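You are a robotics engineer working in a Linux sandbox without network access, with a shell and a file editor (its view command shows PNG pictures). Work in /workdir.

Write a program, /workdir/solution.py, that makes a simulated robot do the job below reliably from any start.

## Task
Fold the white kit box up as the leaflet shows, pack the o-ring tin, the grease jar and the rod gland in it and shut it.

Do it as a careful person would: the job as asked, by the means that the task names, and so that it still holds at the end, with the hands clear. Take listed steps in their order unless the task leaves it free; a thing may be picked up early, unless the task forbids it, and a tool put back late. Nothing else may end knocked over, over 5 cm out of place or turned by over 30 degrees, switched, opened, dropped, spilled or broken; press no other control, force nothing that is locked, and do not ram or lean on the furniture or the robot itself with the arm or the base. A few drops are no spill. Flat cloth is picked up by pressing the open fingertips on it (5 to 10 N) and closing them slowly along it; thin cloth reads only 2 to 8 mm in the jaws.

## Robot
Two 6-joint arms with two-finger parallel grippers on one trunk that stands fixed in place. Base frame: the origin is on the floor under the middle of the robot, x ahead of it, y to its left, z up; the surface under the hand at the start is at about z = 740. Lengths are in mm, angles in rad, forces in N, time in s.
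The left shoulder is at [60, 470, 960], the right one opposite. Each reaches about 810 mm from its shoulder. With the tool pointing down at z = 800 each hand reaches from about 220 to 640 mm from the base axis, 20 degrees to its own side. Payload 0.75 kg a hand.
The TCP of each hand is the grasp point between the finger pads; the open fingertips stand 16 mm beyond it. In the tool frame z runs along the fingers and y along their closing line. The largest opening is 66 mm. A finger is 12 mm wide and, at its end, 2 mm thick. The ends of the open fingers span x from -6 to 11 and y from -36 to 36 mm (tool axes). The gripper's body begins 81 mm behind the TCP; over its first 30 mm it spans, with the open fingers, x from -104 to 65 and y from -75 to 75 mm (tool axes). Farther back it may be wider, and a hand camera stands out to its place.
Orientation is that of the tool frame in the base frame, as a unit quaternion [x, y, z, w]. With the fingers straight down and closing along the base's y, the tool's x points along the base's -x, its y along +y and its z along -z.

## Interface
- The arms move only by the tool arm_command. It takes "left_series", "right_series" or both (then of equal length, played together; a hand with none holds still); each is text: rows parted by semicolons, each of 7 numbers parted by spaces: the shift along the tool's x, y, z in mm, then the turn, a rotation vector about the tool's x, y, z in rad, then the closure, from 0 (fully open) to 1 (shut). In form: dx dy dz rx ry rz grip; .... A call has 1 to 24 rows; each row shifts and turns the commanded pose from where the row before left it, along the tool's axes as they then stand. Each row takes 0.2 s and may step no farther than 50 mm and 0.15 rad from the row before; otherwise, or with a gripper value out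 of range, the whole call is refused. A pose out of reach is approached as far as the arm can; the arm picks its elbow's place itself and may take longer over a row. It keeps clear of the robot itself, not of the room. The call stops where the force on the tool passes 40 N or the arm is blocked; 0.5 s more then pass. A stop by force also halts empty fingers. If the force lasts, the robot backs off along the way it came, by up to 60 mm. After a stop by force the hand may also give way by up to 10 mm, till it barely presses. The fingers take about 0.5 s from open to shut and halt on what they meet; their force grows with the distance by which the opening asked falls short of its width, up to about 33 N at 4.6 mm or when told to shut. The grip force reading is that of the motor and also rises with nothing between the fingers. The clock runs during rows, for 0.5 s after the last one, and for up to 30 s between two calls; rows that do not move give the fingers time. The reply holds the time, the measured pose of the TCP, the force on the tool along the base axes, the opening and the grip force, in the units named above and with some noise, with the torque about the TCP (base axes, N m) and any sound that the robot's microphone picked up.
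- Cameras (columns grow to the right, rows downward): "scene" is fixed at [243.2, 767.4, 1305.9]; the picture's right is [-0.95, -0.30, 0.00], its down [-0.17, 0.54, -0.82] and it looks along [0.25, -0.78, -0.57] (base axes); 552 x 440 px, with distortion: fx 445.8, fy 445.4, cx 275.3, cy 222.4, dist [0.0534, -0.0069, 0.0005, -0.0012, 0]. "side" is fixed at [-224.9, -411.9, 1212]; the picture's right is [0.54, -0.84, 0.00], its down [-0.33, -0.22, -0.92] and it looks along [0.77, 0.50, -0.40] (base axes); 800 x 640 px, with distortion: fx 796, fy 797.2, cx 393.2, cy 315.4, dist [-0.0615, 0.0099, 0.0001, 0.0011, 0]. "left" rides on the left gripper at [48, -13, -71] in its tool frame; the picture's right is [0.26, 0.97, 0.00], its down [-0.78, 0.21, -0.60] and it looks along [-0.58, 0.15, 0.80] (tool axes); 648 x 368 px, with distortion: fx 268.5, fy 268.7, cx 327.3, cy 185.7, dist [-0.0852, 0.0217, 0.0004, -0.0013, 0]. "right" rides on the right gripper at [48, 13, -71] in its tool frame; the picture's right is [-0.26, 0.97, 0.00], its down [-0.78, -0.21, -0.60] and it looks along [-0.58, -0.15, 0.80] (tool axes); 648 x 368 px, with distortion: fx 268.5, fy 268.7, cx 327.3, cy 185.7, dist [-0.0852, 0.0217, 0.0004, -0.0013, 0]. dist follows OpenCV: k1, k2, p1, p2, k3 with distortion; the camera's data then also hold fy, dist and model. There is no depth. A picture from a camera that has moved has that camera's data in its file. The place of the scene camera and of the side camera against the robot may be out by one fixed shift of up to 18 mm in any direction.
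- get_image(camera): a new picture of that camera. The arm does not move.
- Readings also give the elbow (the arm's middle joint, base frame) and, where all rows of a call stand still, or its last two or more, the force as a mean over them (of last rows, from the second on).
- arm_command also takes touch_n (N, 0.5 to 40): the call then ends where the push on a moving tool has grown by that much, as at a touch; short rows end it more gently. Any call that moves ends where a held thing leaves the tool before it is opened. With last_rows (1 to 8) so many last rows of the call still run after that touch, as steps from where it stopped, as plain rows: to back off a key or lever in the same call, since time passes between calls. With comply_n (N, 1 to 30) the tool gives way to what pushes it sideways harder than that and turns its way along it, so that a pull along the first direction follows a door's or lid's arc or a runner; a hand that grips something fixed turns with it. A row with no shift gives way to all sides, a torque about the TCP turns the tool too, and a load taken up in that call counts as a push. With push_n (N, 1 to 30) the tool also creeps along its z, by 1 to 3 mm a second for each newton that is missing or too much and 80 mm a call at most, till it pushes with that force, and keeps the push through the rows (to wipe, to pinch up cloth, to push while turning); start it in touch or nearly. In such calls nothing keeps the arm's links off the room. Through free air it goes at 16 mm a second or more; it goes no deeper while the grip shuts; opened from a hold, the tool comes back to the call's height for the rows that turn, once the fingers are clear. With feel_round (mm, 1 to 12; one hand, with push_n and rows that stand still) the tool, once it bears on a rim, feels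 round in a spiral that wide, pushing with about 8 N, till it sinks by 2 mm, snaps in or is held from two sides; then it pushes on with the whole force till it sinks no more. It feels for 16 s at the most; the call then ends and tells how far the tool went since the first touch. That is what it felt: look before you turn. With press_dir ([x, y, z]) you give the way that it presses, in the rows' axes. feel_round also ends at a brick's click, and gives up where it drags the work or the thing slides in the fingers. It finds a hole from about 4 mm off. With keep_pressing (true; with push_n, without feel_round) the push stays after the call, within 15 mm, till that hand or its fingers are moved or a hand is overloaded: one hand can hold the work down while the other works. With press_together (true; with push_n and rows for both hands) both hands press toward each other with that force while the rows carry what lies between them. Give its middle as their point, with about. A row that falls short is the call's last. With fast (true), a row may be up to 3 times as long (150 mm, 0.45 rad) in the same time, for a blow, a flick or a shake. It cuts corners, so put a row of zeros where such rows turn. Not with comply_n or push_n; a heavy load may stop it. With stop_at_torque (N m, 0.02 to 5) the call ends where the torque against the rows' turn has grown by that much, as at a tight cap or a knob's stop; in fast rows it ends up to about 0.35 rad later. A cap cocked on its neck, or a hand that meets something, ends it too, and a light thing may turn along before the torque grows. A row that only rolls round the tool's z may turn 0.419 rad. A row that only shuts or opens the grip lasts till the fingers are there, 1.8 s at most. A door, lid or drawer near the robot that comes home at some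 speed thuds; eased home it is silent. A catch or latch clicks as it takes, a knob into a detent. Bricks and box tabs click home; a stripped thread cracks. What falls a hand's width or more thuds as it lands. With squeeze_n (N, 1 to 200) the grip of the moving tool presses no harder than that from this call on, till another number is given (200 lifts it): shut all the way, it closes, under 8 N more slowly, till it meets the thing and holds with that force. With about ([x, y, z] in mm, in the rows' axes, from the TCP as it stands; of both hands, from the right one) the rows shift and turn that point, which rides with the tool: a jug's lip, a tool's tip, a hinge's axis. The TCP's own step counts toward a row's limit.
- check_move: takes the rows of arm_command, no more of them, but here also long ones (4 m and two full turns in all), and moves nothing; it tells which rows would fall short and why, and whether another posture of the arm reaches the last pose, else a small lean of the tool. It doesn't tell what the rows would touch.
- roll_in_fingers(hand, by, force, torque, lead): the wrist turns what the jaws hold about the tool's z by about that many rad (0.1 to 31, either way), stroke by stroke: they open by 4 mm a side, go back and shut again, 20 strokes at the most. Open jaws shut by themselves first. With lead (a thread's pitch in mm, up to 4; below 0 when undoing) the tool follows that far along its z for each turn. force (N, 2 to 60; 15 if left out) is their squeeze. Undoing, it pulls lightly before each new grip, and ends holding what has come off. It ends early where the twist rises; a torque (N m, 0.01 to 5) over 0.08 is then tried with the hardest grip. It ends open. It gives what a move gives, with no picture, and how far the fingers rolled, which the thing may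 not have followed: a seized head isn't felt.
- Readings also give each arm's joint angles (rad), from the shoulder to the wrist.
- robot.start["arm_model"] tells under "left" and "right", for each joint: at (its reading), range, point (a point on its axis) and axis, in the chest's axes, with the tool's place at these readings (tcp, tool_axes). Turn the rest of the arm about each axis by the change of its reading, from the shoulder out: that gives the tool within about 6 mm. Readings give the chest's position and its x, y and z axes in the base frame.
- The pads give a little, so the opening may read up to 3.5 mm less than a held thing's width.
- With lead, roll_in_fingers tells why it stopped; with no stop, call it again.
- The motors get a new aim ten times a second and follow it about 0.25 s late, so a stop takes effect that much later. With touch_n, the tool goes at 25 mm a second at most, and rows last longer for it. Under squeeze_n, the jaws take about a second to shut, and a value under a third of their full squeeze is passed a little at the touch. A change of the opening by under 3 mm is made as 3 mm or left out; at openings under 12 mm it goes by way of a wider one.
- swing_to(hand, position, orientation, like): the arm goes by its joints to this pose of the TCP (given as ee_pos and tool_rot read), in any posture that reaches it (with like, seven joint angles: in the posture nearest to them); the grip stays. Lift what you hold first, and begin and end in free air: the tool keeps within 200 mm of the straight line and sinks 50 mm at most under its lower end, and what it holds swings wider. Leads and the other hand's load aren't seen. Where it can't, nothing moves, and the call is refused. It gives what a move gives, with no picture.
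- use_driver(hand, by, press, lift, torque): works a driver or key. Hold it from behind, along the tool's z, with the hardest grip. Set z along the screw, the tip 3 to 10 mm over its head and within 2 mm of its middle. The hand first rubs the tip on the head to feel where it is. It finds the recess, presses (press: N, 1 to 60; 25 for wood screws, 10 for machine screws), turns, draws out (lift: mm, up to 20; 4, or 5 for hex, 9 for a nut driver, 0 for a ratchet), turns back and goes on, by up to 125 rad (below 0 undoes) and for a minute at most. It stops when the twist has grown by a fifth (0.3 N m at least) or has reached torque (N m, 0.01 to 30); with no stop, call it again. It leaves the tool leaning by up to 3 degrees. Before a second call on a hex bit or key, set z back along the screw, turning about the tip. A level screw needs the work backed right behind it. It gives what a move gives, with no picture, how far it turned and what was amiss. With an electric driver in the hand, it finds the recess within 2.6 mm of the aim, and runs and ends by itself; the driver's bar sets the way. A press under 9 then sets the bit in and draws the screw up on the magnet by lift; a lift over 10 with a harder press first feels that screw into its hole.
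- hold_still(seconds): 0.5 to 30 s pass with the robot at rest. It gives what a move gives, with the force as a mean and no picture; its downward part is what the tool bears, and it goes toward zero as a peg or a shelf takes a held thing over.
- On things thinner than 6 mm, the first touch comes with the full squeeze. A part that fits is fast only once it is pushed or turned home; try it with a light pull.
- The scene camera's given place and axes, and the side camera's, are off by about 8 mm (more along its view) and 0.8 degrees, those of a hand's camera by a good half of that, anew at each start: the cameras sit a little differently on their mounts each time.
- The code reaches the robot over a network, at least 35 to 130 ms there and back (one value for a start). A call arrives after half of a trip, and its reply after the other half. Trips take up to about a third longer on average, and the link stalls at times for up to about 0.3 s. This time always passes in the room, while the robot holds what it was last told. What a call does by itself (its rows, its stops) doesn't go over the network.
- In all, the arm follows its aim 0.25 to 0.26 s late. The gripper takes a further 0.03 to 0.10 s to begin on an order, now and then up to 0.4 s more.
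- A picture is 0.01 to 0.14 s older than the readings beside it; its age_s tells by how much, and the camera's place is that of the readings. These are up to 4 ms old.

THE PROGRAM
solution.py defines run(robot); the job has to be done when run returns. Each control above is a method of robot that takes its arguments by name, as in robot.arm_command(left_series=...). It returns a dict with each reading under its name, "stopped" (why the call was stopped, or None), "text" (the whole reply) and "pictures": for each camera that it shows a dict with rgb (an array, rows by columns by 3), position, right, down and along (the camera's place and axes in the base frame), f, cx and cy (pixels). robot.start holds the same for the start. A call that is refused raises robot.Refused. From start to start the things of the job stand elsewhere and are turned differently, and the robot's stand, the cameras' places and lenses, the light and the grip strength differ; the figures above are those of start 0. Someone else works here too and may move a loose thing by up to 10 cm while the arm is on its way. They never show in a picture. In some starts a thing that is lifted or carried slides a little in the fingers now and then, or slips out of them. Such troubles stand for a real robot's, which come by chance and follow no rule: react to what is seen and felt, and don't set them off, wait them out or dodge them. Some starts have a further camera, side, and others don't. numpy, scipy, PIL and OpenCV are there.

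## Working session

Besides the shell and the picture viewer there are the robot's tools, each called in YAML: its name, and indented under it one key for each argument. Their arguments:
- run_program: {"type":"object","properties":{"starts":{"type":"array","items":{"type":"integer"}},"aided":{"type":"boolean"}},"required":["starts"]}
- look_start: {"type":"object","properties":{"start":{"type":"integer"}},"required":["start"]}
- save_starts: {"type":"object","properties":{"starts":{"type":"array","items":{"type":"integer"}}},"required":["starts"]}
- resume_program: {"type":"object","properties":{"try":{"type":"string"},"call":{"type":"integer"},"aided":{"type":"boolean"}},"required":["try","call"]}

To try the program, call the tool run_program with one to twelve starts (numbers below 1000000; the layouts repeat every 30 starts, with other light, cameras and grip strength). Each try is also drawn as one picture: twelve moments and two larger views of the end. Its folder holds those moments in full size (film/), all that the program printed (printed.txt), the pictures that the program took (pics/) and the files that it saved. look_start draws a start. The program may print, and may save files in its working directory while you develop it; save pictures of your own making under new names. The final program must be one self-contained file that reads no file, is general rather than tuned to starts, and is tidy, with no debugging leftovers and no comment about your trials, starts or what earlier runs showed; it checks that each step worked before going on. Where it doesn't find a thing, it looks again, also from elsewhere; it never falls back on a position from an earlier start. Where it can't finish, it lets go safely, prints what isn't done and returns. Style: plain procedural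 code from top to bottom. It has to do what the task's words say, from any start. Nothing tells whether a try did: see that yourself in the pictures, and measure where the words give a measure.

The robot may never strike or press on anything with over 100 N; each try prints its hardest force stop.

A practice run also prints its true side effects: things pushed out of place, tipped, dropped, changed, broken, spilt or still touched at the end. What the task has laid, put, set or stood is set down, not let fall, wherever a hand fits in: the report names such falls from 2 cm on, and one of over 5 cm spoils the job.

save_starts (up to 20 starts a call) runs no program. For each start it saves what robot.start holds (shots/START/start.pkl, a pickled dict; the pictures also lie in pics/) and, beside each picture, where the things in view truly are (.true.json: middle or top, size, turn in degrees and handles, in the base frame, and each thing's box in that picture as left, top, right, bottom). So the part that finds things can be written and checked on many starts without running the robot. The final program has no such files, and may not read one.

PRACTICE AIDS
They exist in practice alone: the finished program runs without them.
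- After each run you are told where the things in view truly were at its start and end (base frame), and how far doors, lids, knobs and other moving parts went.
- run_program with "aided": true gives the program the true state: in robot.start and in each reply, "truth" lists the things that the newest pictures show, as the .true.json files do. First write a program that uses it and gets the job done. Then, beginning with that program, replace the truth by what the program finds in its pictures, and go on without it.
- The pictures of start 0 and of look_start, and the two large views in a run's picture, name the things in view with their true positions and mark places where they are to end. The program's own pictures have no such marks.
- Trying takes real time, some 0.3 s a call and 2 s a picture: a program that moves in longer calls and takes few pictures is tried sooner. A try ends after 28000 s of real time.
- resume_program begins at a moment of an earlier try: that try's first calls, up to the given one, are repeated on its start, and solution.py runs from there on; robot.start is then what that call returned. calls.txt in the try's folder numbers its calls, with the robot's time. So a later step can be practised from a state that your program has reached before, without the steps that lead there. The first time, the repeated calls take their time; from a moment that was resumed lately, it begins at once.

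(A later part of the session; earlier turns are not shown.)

```bash
cd /workdir && ls && wc -l src/*.py && cat b.sh l.sh && cat src/a_geom.py src/b_arm.py
```

```text
__pycache__
b.sh
dev
geo.py
l.sh
l2.sh
l3.sh
lg.sh
lib0.py
pics
rect.py
runs
shots
solution.py
src
start0
tab.py
v
  170 src/a_geom.py
  207 src/b_arm.py
  200 src/c_see.py
   27 src/d_look.py
  774 src/e_steps.py
   25 src/y_truth.py
   81 src/z_dev.py
 1484 total
#!/bin/bash
cd /workdir; cat src/a_geom.py src/b_arm.py src/c_see.py src/d_look.py src/e_steps.py src/z_dev.py "$@" > solution.py; echo "run = wrap(run)" >> solution.py; python3 -m py_compile solution.py
#!/bin/bash
# l.sh run-glob [grep] [width]
for d in $(ls -d /workdir/runs/$1*); do echo "== $d"; grep -E "${2:-\* |>>}" $d/log.txt | sed 's/  */ /g; s/\.0\([],]\)/\1/g; s/\[ /[/g' | cut -c1-${3:-170}; done
"""Fold the white kit box, pack the o-ring tin, the grease jar and the rod gland in it, and shut it.

Lengths are in mm, angles in degrees (joints in rad), forces in N; a pose is a 4x4 matrix.
The box frame lies on the table under the middle of the box's floor, with y toward the lid.
"""
from types import SimpleNamespace

import cv2
import numpy as np
from scipy.ndimage import map_coordinates
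from scipy.spatial.transform import Rotation

S = SimpleNamespace()       # what is known of the robot and the things; filled by begin()


class Failed(Exception):
    """A move was cut short or a step did not work; the step can be tried again."""


class GiveUp(Exception):
    """A step cannot be finished."""


# ---------------------------------------------------------------- geometry

TABLE = 740.0
UP = np.array([0.0, 0.0, 1.0])
DOWN = np.diag([-1.0, 1.0, -1.0])       # the tool pointing down, closing along y


def turn(axis, angle):
    return Rotation.from_rotvec(np.asarray(axis, float) * np.radians(angle)).as_matrix()


def rx(angle):
    return turn((1, 0, 0), angle)


def ry(angle):
    return turn((0, 1, 0), angle)


def rz(angle):
    return turn((0, 0, 1), angle)


def unit(v):
    return np.asarray(v, float) / np.linalg.norm(v)


def polar(angle):
    return np.array([np.cos(np.radians(angle)), np.sin(np.radians(angle))])


def pose(R, p):
    T = np.eye(4)
    T[:3, :3], T[:3, 3] = R, p
    return T


def shift(x=0.0, y=0.0, z=0.0):
    return pose(np.eye(3), (x, y, z))


def about(point, R):
    return pose(R, np.asarray(point, float) - R @ point)


def inverse(T):
    return pose(T[:3, :3].T, -T[:3, :3].T @ T[:3, 3])


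def apply(T, points):
    return np.asarray(points, float) @ T[:3, :3].T + T[:3, 3]


def nudge(x):
    """The small pose change given by a rotation vector (rad) and a shift."""
    return pose(Rotation.from_rotvec(x[:3]).as_matrix(), x[3:6])


def between(A, B):
    """The nudge that takes pose A to pose B."""
    D = inverse(A) @ B
    return np.r_[Rotation.from_matrix(D[:3, :3]).as_rotvec(), D[:3, 3]]


def on_table(x, y, yaw):
    return pose(rz(yaw), (x, y, TABLE))


def pointing(z, y):
    """Tool axes with the fingers along z, closing along y as nearly as can be."""
    z = unit(z)
    y = unit(y - z * np.dot(y, z))
    return np.column_stack([np.cross(y, z), y, z])


def leaning(heading, tilt=0.0, roll=0.0):
    """Tool axes with the fingers tilted from straight down toward a heading."""
    return rz(heading) @ ry(-tilt) @ rz(roll) @ DOWN


def line(A, B, step, turn_step=0.11):
    """Poses from A (left out) to B, at most a step apart."""
    spin, way = between(A, B)[:3], B[:3, 3] - A[:3, 3]
    n = int(max(1, np.ceil(np.linalg.norm(way) / step), np.ceil(np.linalg.norm(spin) / turn_step)))
    return [pose(A[:3, :3] @ Rotation.from_rotvec(spin * u).as_matrix(), A[:3, 3] + way * u)
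            for u in np.arange(1, n + 1) / n]


# ---------------------------------------------------------------- the box and what goes in it

CARD = 2.7                  # thickness
WALL = 53.0                 # height of the walls
SIDE_X, END_Y = 96.5, 86.6  # the floor's creases
WALL_Y = -83.2              # middle of the rolled front wall

# name: diameter, height, place in the box
ITEMS = {'o-ring tin': (53, 23, (-50, -8)), 'grease jar': (41, 24, (3, 14)), 'rod gland': (45, 22, (52, -8))}


def side(s):
    return 'right side' if s > 0 else 'left side'


def ear(s, e):
    return ('right' if s > 0 else 'left') + (' back ear' if e > 0 else ' front ear')


def wing(s):
    return 'right lid wing' if s > 0 else 'left lid wing'


def make_panels():
    """name: parent panel, a point on its crease, the way outward from it, its outline; all as laid flat."""
    def both(half):
        return np.r_[half, np.array(half)[::-1] * (-1, 1)]

    panels = {
        'floor': (None, (0, 0), (1, 0), both([(SIDE_X, -END_Y), (SIDE_X, END_Y)])),
        'front wall': ('floor', (0, -END_Y), (0, -1), both([(97.8, -139.5), (97.8, -END_Y)])),
        'wall top': ('front wall', (0, -139.5), (0, -1), both([(94.1, -146.4), (94.1, -139.5)])),
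        'inner wall': ('wall top', (0, -146.4), (0, -1), both(
            [(35, -198.4), (38, -201.4), (68, -201.4), (71, -198.4), (91.4, -198.4), (94.1, -146.4)])),
        'back wall': ('floor', (0, END_Y), (0, 1), both([(SIDE_X, END_Y), (SIDE_X, 139.4)])),
        'lid': ('back wall', (0, 139.4), (0, 1), both([(91.5, 139.4), (91.5, 301)])),
        'lid flap': ('lid', (0, 301), (0, 1), both([(85.6, 301), (74.7, 344.8)]))}
    for s in (1, -1):
        outline = np.array([(SIDE_X, -83.3), (149.5, -83.3), (149.5, 83.3), (SIDE_X, 83.3)])
        panels[side(s)] = ('floor', (SIDE_X * s, 0), (s, 0), outline * (s, 1))
        outline = np.array([(99.3, 83.3), (147.5, 83.3), (147.5, 123), (138, 143), (99.3, 143)])
        for e in (1, -1):
            panels[ear(s, e)] = (side(s), (123 * s, 83.3 * e), (0, e), outline * (s, e))
        outline = np.array([(91.5, 143), (104.7, 150.2), (115.6, 159.9), (123.6, 171), (130.9, 184.5),
                            (136, 195.7), (135.3, 276.7), (91.5, 293.9)])
        panels[wing(s)] = ('lid', (91.5 * s, 220), (s, 0), outline * (s, 1))
    return panels


PANELS = make_panels()


def panel_pose(name, angles):
    """What takes a panel from where it lies flat to where the creases' angles put it, in the box frame."""
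    parent, point, outward, _ = PANELS[name]
    if parent is None:
        return np.eye(4)
    R = turn((outward[1], -outward[0], 0), angles.get(name, 0.0))
    return panel_pose(parent, angles) @ about((*point, CARD / 2), R)


# ---------------------------------------------------------------- the arms

HANDS = ('left', 'right')
SHOULDER = {'left': np.array([60.0, 470.0, 960.0]), 'right': np.array([60.0, -470.0, 960.0])}
UPPER_ARM, FOREARM, HAND, ELBOW_OFFSET = 305.9, 300.0, 199.8, 0.1958
OPEN = 66.0
TIP = np.array([2.8, 0.0, 16.07])       # between the fingertips, in the tool frame
TIP_WIDTH = 9.8

# The joints are soft: how far each trails its aim through friction and gravity, and its stiffness (N mm/rad).
FRICTION = np.radians([0.13, 0.45, 0.5, 0.15, 0.22, 0.1])
LOAD_FRICTION = np.radians([0, 0.38, 0, 0, 0, 0])
SAG = np.radians([0, 0.57, 0.22, 0, 0.4, 0])
STIFFNESS = np.array([150, 200, 170, 60, 85, 40]) * 1e3


def other(hand):
    return 'left' if hand == 'right' else 'right'


def forward(hand, q):
    s = 1 if hand == 'right' else -1
    a = np.degrees(q + (0, ELBOW_OFFSET, -ELBOW_OFFSET, 0, 0, 0))
    upper = rz(s * a[0]) @ ry(a[1])
    fore = upper @ ry(a[2])
    R = fore @ rz(s * a[3]) @ ry(a[4]) @ rz(s * a[5])
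    return pose(R, SHOULDER[hand] + UPPER_ARM * upper[:, 2] + FOREARM * fore[:, 2] + HAND * R[:, 2])


def stretch(hand, T):
    """How far the wrist is from the shoulder at a pose of the tool."""
    return np.linalg.norm(T[:3, 3] - HAND * T[:3, 2] - SHOULDER[hand])


def backward(hand, T):
    s = 1 if hand == 'right' else -1
    w = T[:3, 3] - HAND * T[:3, 2] - SHOULDER[hand]
    d = min(np.linalg.norm(w), UPPER_ARM + FOREARM - 0.1)
    swing = np.arctan2(w[1], w[0])
    lift = np.arctan2(np.hypot(w[0], w[1]), w[2])
    lift -= np.arccos((UPPER_ARM ** 2 + d * d - FOREARM ** 2) / (2 * UPPER_ARM * d))
    bend = np.pi - np.arccos((UPPER_ARM ** 2 + FOREARM ** 2 - d * d) / (2 * UPPER_ARM * FOREARM))
    M = (rz(np.degrees(swing)) @ ry(np.degrees(lift + bend))).T @ T[:3, :3]
    return np.array([s * swing, lift - ELBOW_OFFSET, bend + ELBOW_OFFSET, s * np.arctan2(M[1, 2], M[0, 2]),
                     np.arccos(np.clip(M[2, 2], -1, 1)), s * np.arctan2(M[2, 1], -M[2, 0])])


def heading(hand, point):
    return np.degrees(np.arctan2(point[1] - SHOULDER[hand][1], point[0] - SHOULDER[hand][0]))


def joints(hand):
    return np.array(S.reply[hand + '_joint angles'])[[0, 1, 3, 4, 5, 6]]


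def read_pose(hand):
    return pose(Rotation.from_quat(S.reply[hand + '_tool_rot']).as_matrix(), S.reply[hand + '_ee_pos'])


def arm_errors(hand, errors=None):
    """The calibration of an arm: where it truly stands, and the offsets of its joints."""
    e = (S.errors if errors is None else errors)[12 * HANDS.index(hand):]
    return shift(*SHOULDER[hand]) @ nudge(e[6:12]) @ shift(*-SHOULDER[hand]), e[:6]


def tool_at(hand, q, errors=None):
    stand, offsets = arm_errors(hand, errors)
    return stand @ forward(hand, q + offsets)


def tool(hand, errors=None):
    """Where the tool truly is. The read pose has finer steps than the joints' readings, so it is used too."""
    q = joints(hand)
    return tool_at(hand, q, errors) @ inverse(forward(hand, q)) @ read_pose(hand)


def joints_for(hand, T):
    stand, offsets = arm_errors(hand)
    return backward(hand, inverse(stand) @ T) - offsets


def lead(hand, q, force=None):
    """How far the joints' aim must run ahead for them to rest at q while the fingertips push with a force."""
    slope = q[1] + q[2]
    wrist = np.sin(slope) * np.cos(q[4]) + np.cos(slope) * np.sin(q[4]) * np.cos(q[3])
    elbow = np.sin(slope) + 0.25 * wrist
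    load = np.array([0, 1.4 * np.sin(q[1] + ELBOW_OFFSET) + elbow, elbow, 0, wrist, 0])
    ahead = (FRICTION + LOAD_FRICTION * abs(load)) * S.drift[hand] - SAG * load
    if force is not None and force.any():
        tip = apply(forward(hand, q), TIP)
        ahead += [(apply(forward(hand, q + d), TIP) - tip) @ force / 1e-5 for d in np.eye(6) * 1e-5] / STIFFNESS
    return ahead


def felt_command(hand):
    """The commanded pose that would explain where the free arm rests."""
    q = joints(hand)
    return forward(hand, q + lead(hand, q)) @ inverse(forward(hand, q)) @ read_pose(hand)


def start_afresh(hand):
    """After a stop the arm holds still where it is, and earlier commands no longer count."""
    S.drift[hand] = np.zeros(6)
    S.command[hand], S.goal[hand], S.trust[hand] = felt_command(hand), tool(hand), 0


def heard(reply):
    S.clicks += reply['text'].count('click')
    return reply


def send(series, yielding=False, **options):
    """One arm_command. series: hand -> rows of (shift, turn, opening). With yielding, what the jaws hold may give way."""
    text = {hand + '_series': '; '.join(' '.join('%.5f' % v for v in (*r[:6], 1 - r[6] / OPEN)) for r in rows)
            for hand, rows in series.items()}
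    S.reply = heard(S.robot.arm_command(**text, **options))
    if S.reply['stopped'] or 'out of reach' in S.reply['text']:
        for hand, rows in series.items():
            start_afresh(hand)
            S.opening[hand] = rows[0][6]
        reason = S.reply['stopped'] or 'a pose is out of reach'
        if not (yielding and 'held thing' in reason):
            raise Failed(reason)
        return False
    return True


def row(T, opening, force=(0, 0, 0)):
    """A point of a path: the tool's pose, the jaws' opening and the force to push with."""
    return T, opening, np.array(force, float)


def steps_to(hand, start, path):
    """The commanded poses that bring the soft arm along a path of true poses."""
    before, commands = joints_for(hand, start), []
    for T, _, force in path:
        q = joints_for(hand, T)
        if stretch(hand, T) > 603 or abs(q[5]) > 3.05:
            raise Failed('a pose is out of reach')
        S.drift[hand] = np.clip(S.drift[hand] + (q - before) / np.radians(0.1), -1, 1)
        commands.append(forward(hand, q + lead(hand, q, force)))
        before = q
    return commands


def play(paths, yielding=False):
    """Move along paths (hand -> rows, base frame)."""
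    count = max(len(path) for path in paths.values())
    paths = {hand: path + path[-1:] * (count - len(path)) for hand, path in paths.items()}
    commands = {hand: steps_to(hand, S.goal[hand], path) for hand, path in paths.items()}
    series = {hand: [] for hand in paths}
    for i in range(count):
        parts = max(len(line(S.command[hand], commands[hand][i], 49, 0.148)) for hand in paths)
        for hand, path in paths.items():
            step = between(S.command[hand], commands[hand][i]) / parts
            series[hand] += [(*Rotation.from_rotvec(-j * step[:3]).apply(step[3:]), *step[:3], path[i][1])
                             for j in range(parts)]
            S.command[hand], S.goal[hand], S.opening[hand] = commands[hand][i], path[i][0], path[i][1]
    for i in range(0, len(series[hand]), 24):
        if not send({hand: rows[i:i + 24] for hand, rows in series.items()}, yielding):
            break


def jaws(hand, opening, rows=3, **options):
    """Work the jaws with the arm at rest; gives the opening that they reach."""
    send({hand: [(0, 0, 0, 0, 0, 0, opening)] * rows}, True, **options)
    S.opening[hand] = opening
    return S.reply[hand + '_opening']


def wait(seconds):
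    S.reply = heard(S.robot.hold_still(seconds=seconds))


def move(hand, poses, step=15, settle=0):
    """Go in straight lines through poses."""
    path, last = [], S.goal[hand]
    for T in poses:
        path += [row(P, S.opening[hand]) for P in line(last, T, step)]
        last = T
    play({hand: path + path[-1:] * settle})


def travel(goals, opening=None):
    """Go through free air by the joints (goals: hand -> pose), and learn from where the arms come to rest."""
    paths = {}
    for hand, T in goals.items():
        a, b = joints_for(hand, S.goal[hand]), joints_for(hand, T)
        n = int(max(1, np.ceil(max(abs(b - a) / (0.07, 0.07, 0.09, 0.11, 0.11, 0.12)))))
        width = S.opening[hand] if opening is None else opening
        paths[hand] = [row(tool_at(hand, a + (b - a) * min(1, i / n)), width) for i in range(1, n + 2)]
    play(paths)
    for hand in goals:
        if abs(S.drift[hand][1:3]).min() > 0.99:
            off = between(S.command[hand], felt_command(hand))
            S.trust[hand] = min(S.trust[hand] + 1, 4) if np.linalg.norm(off[3:]) < 10 else 1
            S.command[hand] = S.command[hand] @ nudge(off / S.trust[hand])


def raised(T, height):
    return shift(z=height) @ T


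def backed(T, distance):
    return T @ shift(z=-distance)
```

```bash
cd /workdir && sed -n 1,400p src/e_steps.py
```

```text
# ---------------------------------------------------------------- moves that many steps share

# Where the hands wait, with the box in view between their open fingers.
READY = {'left': pose(leaning(-80, 3, -15), (330, 320, 1050)), 'right': pose(leaning(58, 9, 25), (282, -210, 1005))}

# Where on the table (x, y, turn) the arms reach best for each part of the job.
NEAR_SIDE_PLACE, FAR_SIDE_PLACE, FRONT_PLACE = (435, 40, 0), (343, 28, 0), (370, 25, 0)
LID_PLACE, PACKING_PLACE = (355, 55, -15), (365, -10, -15)


def until(done, step, what, tries=4):
    """Do a step and look, as often as it takes to work."""
    for _ in range(tries):
        if done():
            return
        try:
            step()
        except Failed as reason:
            print('%s: %s; trying again' % (what, reason))
            let_go()
        look()
    if not done():
        raise GiveUp(what)


def withdraw(*hands):
    """Straight up, then to the waiting poses."""
    for hand in hands:
        move(hand, [raised(S.goal[hand], max(15, TABLE + 120 - S.goal[hand][2, 3]))], 20)
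    travel({hand: READY[hand] for hand in hands}, OPEN)


def let_go():
    """Loosen the jaws and draw the hands back out of whatever they were doing."""
    for _ in range(3):
        try:
            busy = [hand for hand in HANDS if np.linalg.norm(S.goal[hand][:3, 3] - READY[hand][:3, 3]) > 20]
            for hand in busy:
                play({hand: [row(tool(hand), S.opening[hand])]}, yielding=True)
                if S.reply[hand + '_opening'] > 0.5:
                    jaws(hand, min(OPEN, S.reply[hand + '_opening'] + 14), squeeze_n=200)
                move(hand, [backed(S.goal[hand], 55)], 12)
            if busy:
                withdraw(*busy)
            return
        except Failed as reason:
            print('drawing back: %s' % reason)


def come_down(hand, T, opening):
    travel({hand: raised(T, max(20, TABLE + 120 - T[2, 3]))}, opening)
    glance(hand)
    move(hand, [T], 20)


def smooth(keys, step=6):
    """Rows that lead through key rows in small steps."""
    path = [keys[0]]
    for (A, opening_a, force_a), (B, opening_b, force_b) in zip(keys, keys[1:]):
        poses = line(A, B, step, 0.08)
        for T, u in zip(poses, np.arange(1, len(poses) + 1) / len(poses)):
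            path.append(row(T, opening_a + (opening_b - opening_a) * u, force_a + (force_b - force_a) * u))
    return path


def from_box(path):
    return [row(S.box @ T, opening, S.box[:3, :3] @ force) for T, opening, force in path]


def here(hand):
    return row(inverse(S.box) @ S.goal[hand], S.opening[hand])


def work(hand, path, brace=0.0, yielding=False):
    """Follow rows given in the box frame. With brace, the hand that holds the box down leans against the push."""
    paths = {hand: from_box(path)}
    if brace:
        helper = other(hand)
        S.drift[helper] = np.zeros(6)
        paths[helper] = [row(S.goal[helper], 0, -S.pressure * UP - brace * force * (1, 1, 0)) for _, _, force in paths[hand]]
    play(paths, yielding)


def tip_at(R, point):
    return pose(R, np.asarray(point, float) - R @ TIP)


def on_card(R, x, y):
    """The pose at which the shut fingertips touch flat card with their lowest corner."""
    return tip_at(R, (x, y, CARD + abs(R[2, 0]) * TIP_WIDTH / 2 + abs(R[2, 1]) * 2.1))


def hold_down(hand, T, force):
    """Press the shut fingertips on the card at a pose in the box frame."""
    T = S.box @ T
    come_down(hand, raised(T, 10), 0)
    play({hand: [row(raised(T, z), 0) for z in (6, 3, 0)] + [row(T, 0, -force * k * UP) for k in (0.2, 0.5, 1, 1)]})
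    S.pressure, S.anchor = force, apply(tool(hand), TIP)


def follow(hand):
    """The box goes where the fingertips that hold it down have gone."""
    tip = apply(tool(hand), TIP)
    S.box, S.anchor = shift(*(tip - S.anchor)[:2]) @ S.box, tip


def pinch(hand, what, least, most):
    if not least <= jaws(hand, 0) <= most:
        raise Failed('the jaws missed the %s' % what)


def cramped(T):
    """By how much the hand's body at a low pose comes too near the robot's own front."""
    corners = [(x, s * y, z) for x, y, z in ((65, 22, -66), (65, 22, -92), (32, 75, -81), (-32, 75, -81)) for s in (1, -1)]
    return max(0, 205 - apply(T, corners)[:, 0].min())


def lies_at(place, within=12):
    off = between(on_table(*place), S.box)
    return np.linalg.norm(off[3:]) < within and abs(off[2]) < within / 200


# ---------------------------------------------------------------- sliding the blank

def places_toward(place):
    a, b = box_state(), np.array([np.radians(place[2]), *place[:2]])
    count = int(max(np.linalg.norm(b[1:] - a[1:]) / 10, abs(b[0] - a[0]) * 25)) + 3
    return [box_at(state) for state in np.linspace(a, a + 1.08 * (b - a), count)]


def dragging_poses(hand, places):
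    """Poses of a fingertip that rides on the blank through places, at a spot that the arm reaches well."""
    def riding(point, tilt):
        return raised(on_card(leaning(heading(hand, point), tilt), *point[:2]), TABLE)

    def least_tilt(point):
        return next((tilt for tilt in range(40) if stretch(hand, riding(point, tilt)) < 510), 40)

    choices = []
    for x in (0, -55, 55):
        for y in ((-115, -60, -170) if hand == 'right' else (200, 150, 260)):
            points = np.array([apply(B, (x, y, 0)) for B in places])
            tilts = np.linspace(least_tilt(points[0]), least_tilt(points[-1]), len(points))
            poses = [riding(point, tilt) for point, tilt in zip(points, tilts)]
            far = max(0, max(stretch(hand, T) for T in poses) - 520)
            tight = max(cramped(T) for T in poses) + max(0, points[:, 0].max() - 520)
            choices.append((3 * len(choices) + tilts.max() + far + 3 * tight, poses))
    return min(choices, key=lambda choice: choice[0])[1]


def slide_blank(place):
    places, paths = places_toward(place), {}
    for hand in ('right', 'left'):
        poses = dragging_poses(hand, places)
        way = poses[-1][:3, 3] - poses[0][:3, 3]
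        force = -8 * UP + 3 * way / (np.linalg.norm(way) + 2)
        hold_down(hand, inverse(S.box) @ poses[0], 8)
        paths[hand] = [row(T, 0, force) for T in poses + poses[-1:]] + [row(poses[-1], 0, -6 * UP)]
    play(paths)
    S.box = places[-1]
    withdraw(*HANDS)


def blank_lies_at(place):
    """Whether the blank is where the next move needs it; if not, it is slid there, to be looked at again."""
    if lies_at(place):
        return True
    slide_blank(place)
    return False


# ---------------------------------------------------------------- the side walls

def hinge(point, outward, ahead, tilt, skew):
    """A crease of the floor, and how the open hand stands astride it: tilted along it toward ahead."""
    outward, ahead = np.array([*outward, 0.0]), np.array([*ahead, 0.0])
    return SimpleNamespace(point=np.array([*point, 0.0]), outward=outward, ahead=ahead, tilt=tilt, skew=skew,
                           outer=np.sign(np.cross(UP, ahead) @ outward))


def astride(crease, lean):
    """Tool axes astride a crease, leaning outward so that the outer finger is the lower."""
    return (rz(crease.skew * crease.outer) @ turn(np.cross(UP, crease.outward), lean)
            @ turn(np.cross(crease.ahead, UP), crease.tilt) @ pointing(-UP, np.cross(UP, crease.ahead)))


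def finger_corner(crease, R, offset):
    """From the TCP to the lower corner of the fingertip that stands at an offset outward."""
    corners = [R @ (TIP + (x, crease.outer * offset, 0)) for x in (-TIP_WIDTH / 2, TIP_WIDTH / 2)]
    return min(corners, key=lambda corner: corner[2])


def outer_tip(crease, r, z, lean, push=0.0, lift=0.0, opening=OPEN):
    """A row with the outer fingertip r out from the crease and z up, pushing inward and lifting."""
    R = astride(crease, lean)
    T = pose(R, crease.point + r * crease.outward + z * UP - finger_corner(crease, R, opening / 2))
    return row(T, opening, lift * UP - push * crease.outward)


def lever_up(s):
    """At each end of a side, one fingertip presses on the floor while the other bears on the cut edge.
    Turning both hands then bends the crease, so that the side stays a little off the table."""
    creases = {hand: hinge((s * SIDE_X, e * 74), (s, 0), (0, -e), 23 - e, 4) for hand, e in zip(HANDS, (1, -1))}

    def both(keys, yielding=False):
        play({hand: from_box([key(creases[hand], S.opening[hand]) for key in keys]) for hand in HANDS}, yielding)

    def closing_in(r, z, lean, push=0.0, down=0.0):
        return lambda crease, opening: outer_tip(crease, r, z, lean, push, -down, 57)

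    def levering(angle, z, down):
        def key(crease, opening):
            R = astride(crease, 2.8 - angle)
            return row(pose(R, crease.point + (-7 * s, 0, CARD + z) - finger_corner(crease, R, -28.5)), opening, -down * UP)
        return key

    for hand in HANDS:
        come_down(hand, S.box @ outer_tip(creases[hand], WALL + 6, 12, 6.5, opening=57)[0], 57)
    both([closing_in(WALL + 6, z, 6.5, 0, down) for z, down in ((7, 0), (3, 0), (0, 1), (0, 2))]
         + [closing_in(WALL + r, 0, 6.5, 2, 2) for r in (3, 0, -2, -3, -3)]
         + [closing_in(WALL - 3, 0, lean, 2, down) for lean, down in ((4.5, 2), (2.8, 4), (2.8, 8), (2.8, 13), (2.8, 13))])
    note('* down')
    for hand in HANDS:
        jaws(hand, 42, 1, squeeze_n=SQ)
    note('* pinched', [S.reply[hand + '_opening'] for hand in HANDS])
    for angles in (np.linspace(1, 21, 7), np.linspace(24, 34, 4)):
        both([levering(angle, 0, 13) for angle in angles], True)
        peek()
    wait(2)
    expect(side(s), 12)
    S.opening.update({hand: S.reply[hand + '_opening'] + 1 for hand in HANDS})
    note('* lever', S.opening)
    both([levering(34, z, down) for z, down in ((0, 6), (0, 0), (5, 0), (12, 0))], True)
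    for hand in HANDS:
        jaws(hand, OPEN, 1, squeeze_n=200)
    withdraw(*HANDS)


def fold_over(hand, crease, angle, weight, shove):
    """Push a side up from its angle and far past upright, so that it springs back to upright."""
    def over(a, lean, push, lift):
        r, z = 0.76 * WALL * polar(a)
        return outer_tip(crease, r, z + CARD, lean, push, lift, 30)

    if angle < 40:
        keys = [outer_tip(crease, WALL + 10, 12, 12), outer_tip(crease, WALL + 6, 2.5, 12),
                outer_tip(crease, WALL * 0.88, 2.5, 12), outer_tip(crease, WALL * 0.75, WALL * 0.3, 12, 2),
                outer_tip(crease, WALL * 0.4, WALL * 0.5, 12, 3, 0, 48)]
    else:
        r = WALL * polar(angle)[0]
        keys = [outer_tip(crease, r + 24, WALL * 0.6, 12), outer_tip(crease, r * 0.5 + 6, WALL * 0.6, 12, 2, 0, 48)]
    come_down(hand, S.box @ keys[0][0], OPEN)
    follow(other(hand))
    keys += [over(a, 12 + (a - 90) * 0.2, *(polar(a)[::-1] * a / 33)) for a in (90, 104, 118, 132)]
    work(hand, smooth(keys), 0.5)
    follow(other(hand))
    path = [over(132 + 18 * u, 21, shove, -4 - weight * u) for u in np.linspace(0, 1, 7)]
    work(hand, path, 0.5)
    wait(4)
    keys = [outer_tip(crease, r, z, lean, opening=opening) for r, z, lean, opening in
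            ((-WALL * 0.4, WALL * 0.65, 18, 30), (0, WALL * 0.8, 15, 30), (18, WALL * 0.8, 10, 40), (18, WALL + 25, 5, 40))]
    work(hand, smooth(path[-1:] + keys, 12), 0.3)


def stand_side(s):
    hand, angle = 'right' if s < 0 else 'left', S.angles[side(s)]
    if s < 0:
        crease, weight, shove = hinge((-SIDE_X, -20), (-1, 0), (0, 1), 20, 4), 12, 2.5
        hold_down('left', on_card(ry(-10) @ rx(-36) @ rz(115) @ DOWN, 35, 10), 16)
    else:
        crease, weight, shove = hinge((SIDE_X, 40), (1, 0), (0, -1), 38, 4), 10, 0
        hold_down('right', on_card(ry(-11) @ rx(34) @ rz(17) @ DOWN, -35, 10), 16)
    expect(side(s), 88, ear(s, 1), ear(s, -1))
    fold_over(hand, crease, angle, weight, shove)
    withdraw(hand, other(hand))


def raise_side(s):
    flat = S.angles[side(s)] < 7
    if blank_lies_at(NEAR_SIDE_PLACE if s < 0 else FRONT_PLACE if flat else FAR_SIDE_PLACE):
        lever_up(s) if flat else stand_side(s)


# ---------------------------------------------------------------- the ears

def edge_grip(name, angles, point, toward, flip):
    """The pose (box frame) that takes a panel by its faces at a point, the fingers pointing along it."""
    R = pointing(np.array([*toward, 0.0]), flip * UP)
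    return panel_pose(name, angles) @ pose(R, (*point, CARD / 2) - R[:, 0] * TIP[0])


def ear_grip(s, e, angle, radius, depth):
    angles = {side(s): min(S.angles[side(s)], 90), ear(s, e): angle}
    return edge_grip(ear(s, e), angles, (s * (147.5 - depth), e * (83.3 + radius)), (-s, 0), -e)


def take_from_above(hand, T, opening, what, least=0.8, most=5):
    T = S.box @ T
    come_down(hand, raised(T, 42), opening)
    move(hand, [T], 12)
    pinch(hand, what, least, most)


def turn_ear(s, e):
    if not blank_lies_at(FAR_SIDE_PLACE if s > 0 else FRONT_PLACE):
        return
    hand, helper = ('left', 'right') if e > 0 else ('right', 'left')
    y = -170 if e > 0 else 200
    hold_down(helper, on_card(S.box[:3, :3].T @ leaning(heading(helper, apply(S.box, (0, y, 0))), 10), 0, y), 12)
    angle = max(S.angles[ear(s, e)], -8 if s < 0 else -35)
    take_from_above(hand, ear_grip(s, e, angle, 45, 4), 58, 'ear')
    expect(ear(s, e), 89)
    work(hand, [row(ear_grip(s, e, a, 45, 4), 0) for a in np.linspace(angle, 157, int((157 - angle) / 8) + 2)])
    wait(4)
    work(hand, [row(ear_grip(s, e, a, 45, 4), 0) for a in np.linspace(157, 90, 9)])
    jaws(hand, 26)
    withdraw(hand, helper)


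# ---------------------------------------------------------------- the front wall

FRONT = hinge((0, -END_Y), (0, -1), (1, 0), 12, 0)
FRONT_PANELS = ('front wall', 'wall top', 'inner wall')


def hold_floor():
    hold_down('left', on_card(rx(-30) @ pointing(-UP, np.array([0.0, 1.0, 0.0])), 0, 40), 14)


def tip_tray():
    """Tip the tray forward by an ear: that bends the front wall's crease, and the wall then stays off the table."""
    grip = ear_grip(-1, -1, S.angles[ear(-1, -1)] - 3, 34, 16)
    take_from_above('right', grip, 36, 'ear')
    expect('front wall', 16)
    path = [about((0, -END_Y, CARD / 2), rx(a)) @ grip for a in np.linspace(0, 40, 12)]
    work('right', [row(T, 0, -2 * UP) for T in path])
    wait(1)
    work('right', [row(T, 0) for T in path[::-1]])
    jaws('right', 33)
    withdraw('right')


def stand_front_wall():
    """Slip a finger under the front wall and push it upright; it springs back half way."""
    crease = hinge((0, -END_Y), (0, -1), (1, 0), 12, 4)
    keys = [outer_tip(crease, *key) for key in ((122, 12, 12), (116, 6, 15), (98, 6, 20), (90, 28, 20), (68, 45, 20, 1),
                                                (30, 45, 12, 2), (0, 45, 6, 3))]
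    hold_floor()
    come_down('right', S.box @ keys[0][0], OPEN)
    expect('front wall', 47)
    work('right', smooth(keys, 8), 0.3)
    wait(1)
    keys = keys[-1:] + [outer_tip(crease, *key) for key in ((45, 45, 12), (80, 75, 12), (80, 125, 12), (160, 125, 20))]
    work('right', smooth(keys, 15), 0.3)
    withdraw('right', 'left')


def break_wall_top():
    """Take the inner wall by its faces and bend the crease at the top of the front wall."""
    def holding(wall, top, distance=37, opening=0, push=0.0):
        R = astride(FRONT, 90 - wall - top)
        r, z = 52.9 * polar(wall) + distance * polar(wall + top)
        T = pose(R, FRONT.point + r * FRONT.outward + (z + CARD / 2) * UP - R[:, 0] * TIP[0])
        return row(T, opening, -push * (polar(wall)[0] * FRONT.outward + polar(wall)[1] * UP))

    wall, top = S.angles['front wall'], S.angles['wall top']
    hold_floor()
    travel({'right': S.box @ holding(wall, top, 100)[0]}, 46)
    move('right', [S.box @ holding(wall, top)[0]])
    pinch('right', 'inner wall', 0.8, 5)
    expect('front wall', 37)
    expect('wall top', 48, 'inner wall')
    path = [holding(wall + (70 - wall) * u, top, push=12 * u) for u in (0.25, 0.5, 0.75, 1)]
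    path += [holding(70, top + (42 - top) * u, push=12) for u in np.linspace(0, 1, 8)]
    work('right', path + [holding(70 - 45 * u, 42 + 55 * u, push=12 - 9 * u) for u in np.linspace(0, 1, 9)], 0.3)
    wait(3)
    work('right', [holding(25 + 18 * u, 97 - 47 * u) for u in np.linspace(0, 1, 6)])
    jaws('right', 40)
    move('right', [S.box @ holding(43, 50, 97)[0]])
    withdraw('right', 'left')


def inner_tip(r, z, lean, opening, push=0.0, down=0.0):
    """A row with the inner fingertip r out from the front crease and z up."""
    R = astride(FRONT, lean)
    T = pose(R, FRONT.point + r * FRONT.outward + z * UP - R @ (TIP - (0, FRONT.outer * opening / 2, 0)))
    return row(T, opening, -down * UP - push * FRONT.outward)


def roll_inner_wall():
    """The inner finger rolls the inner wall over the ears while the outer one stands the front wall up."""
    hold_floor()
    travel({'right': S.box @ inner_tip(70, 120, 20, OPEN)[0]}, OPEN)
    move('right', [S.box @ inner_tip(70, 78, 20, OPEN)[0]], 20)
    follow('left')
    for name in FRONT_PANELS:
        expect(name, 90)
    keys = [inner_tip(*key) for key in ((70, 78, 20, OPEN), (20, 78, 20, OPEN, 1), (-15, 72, 20, OPEN, 2, 1),
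```

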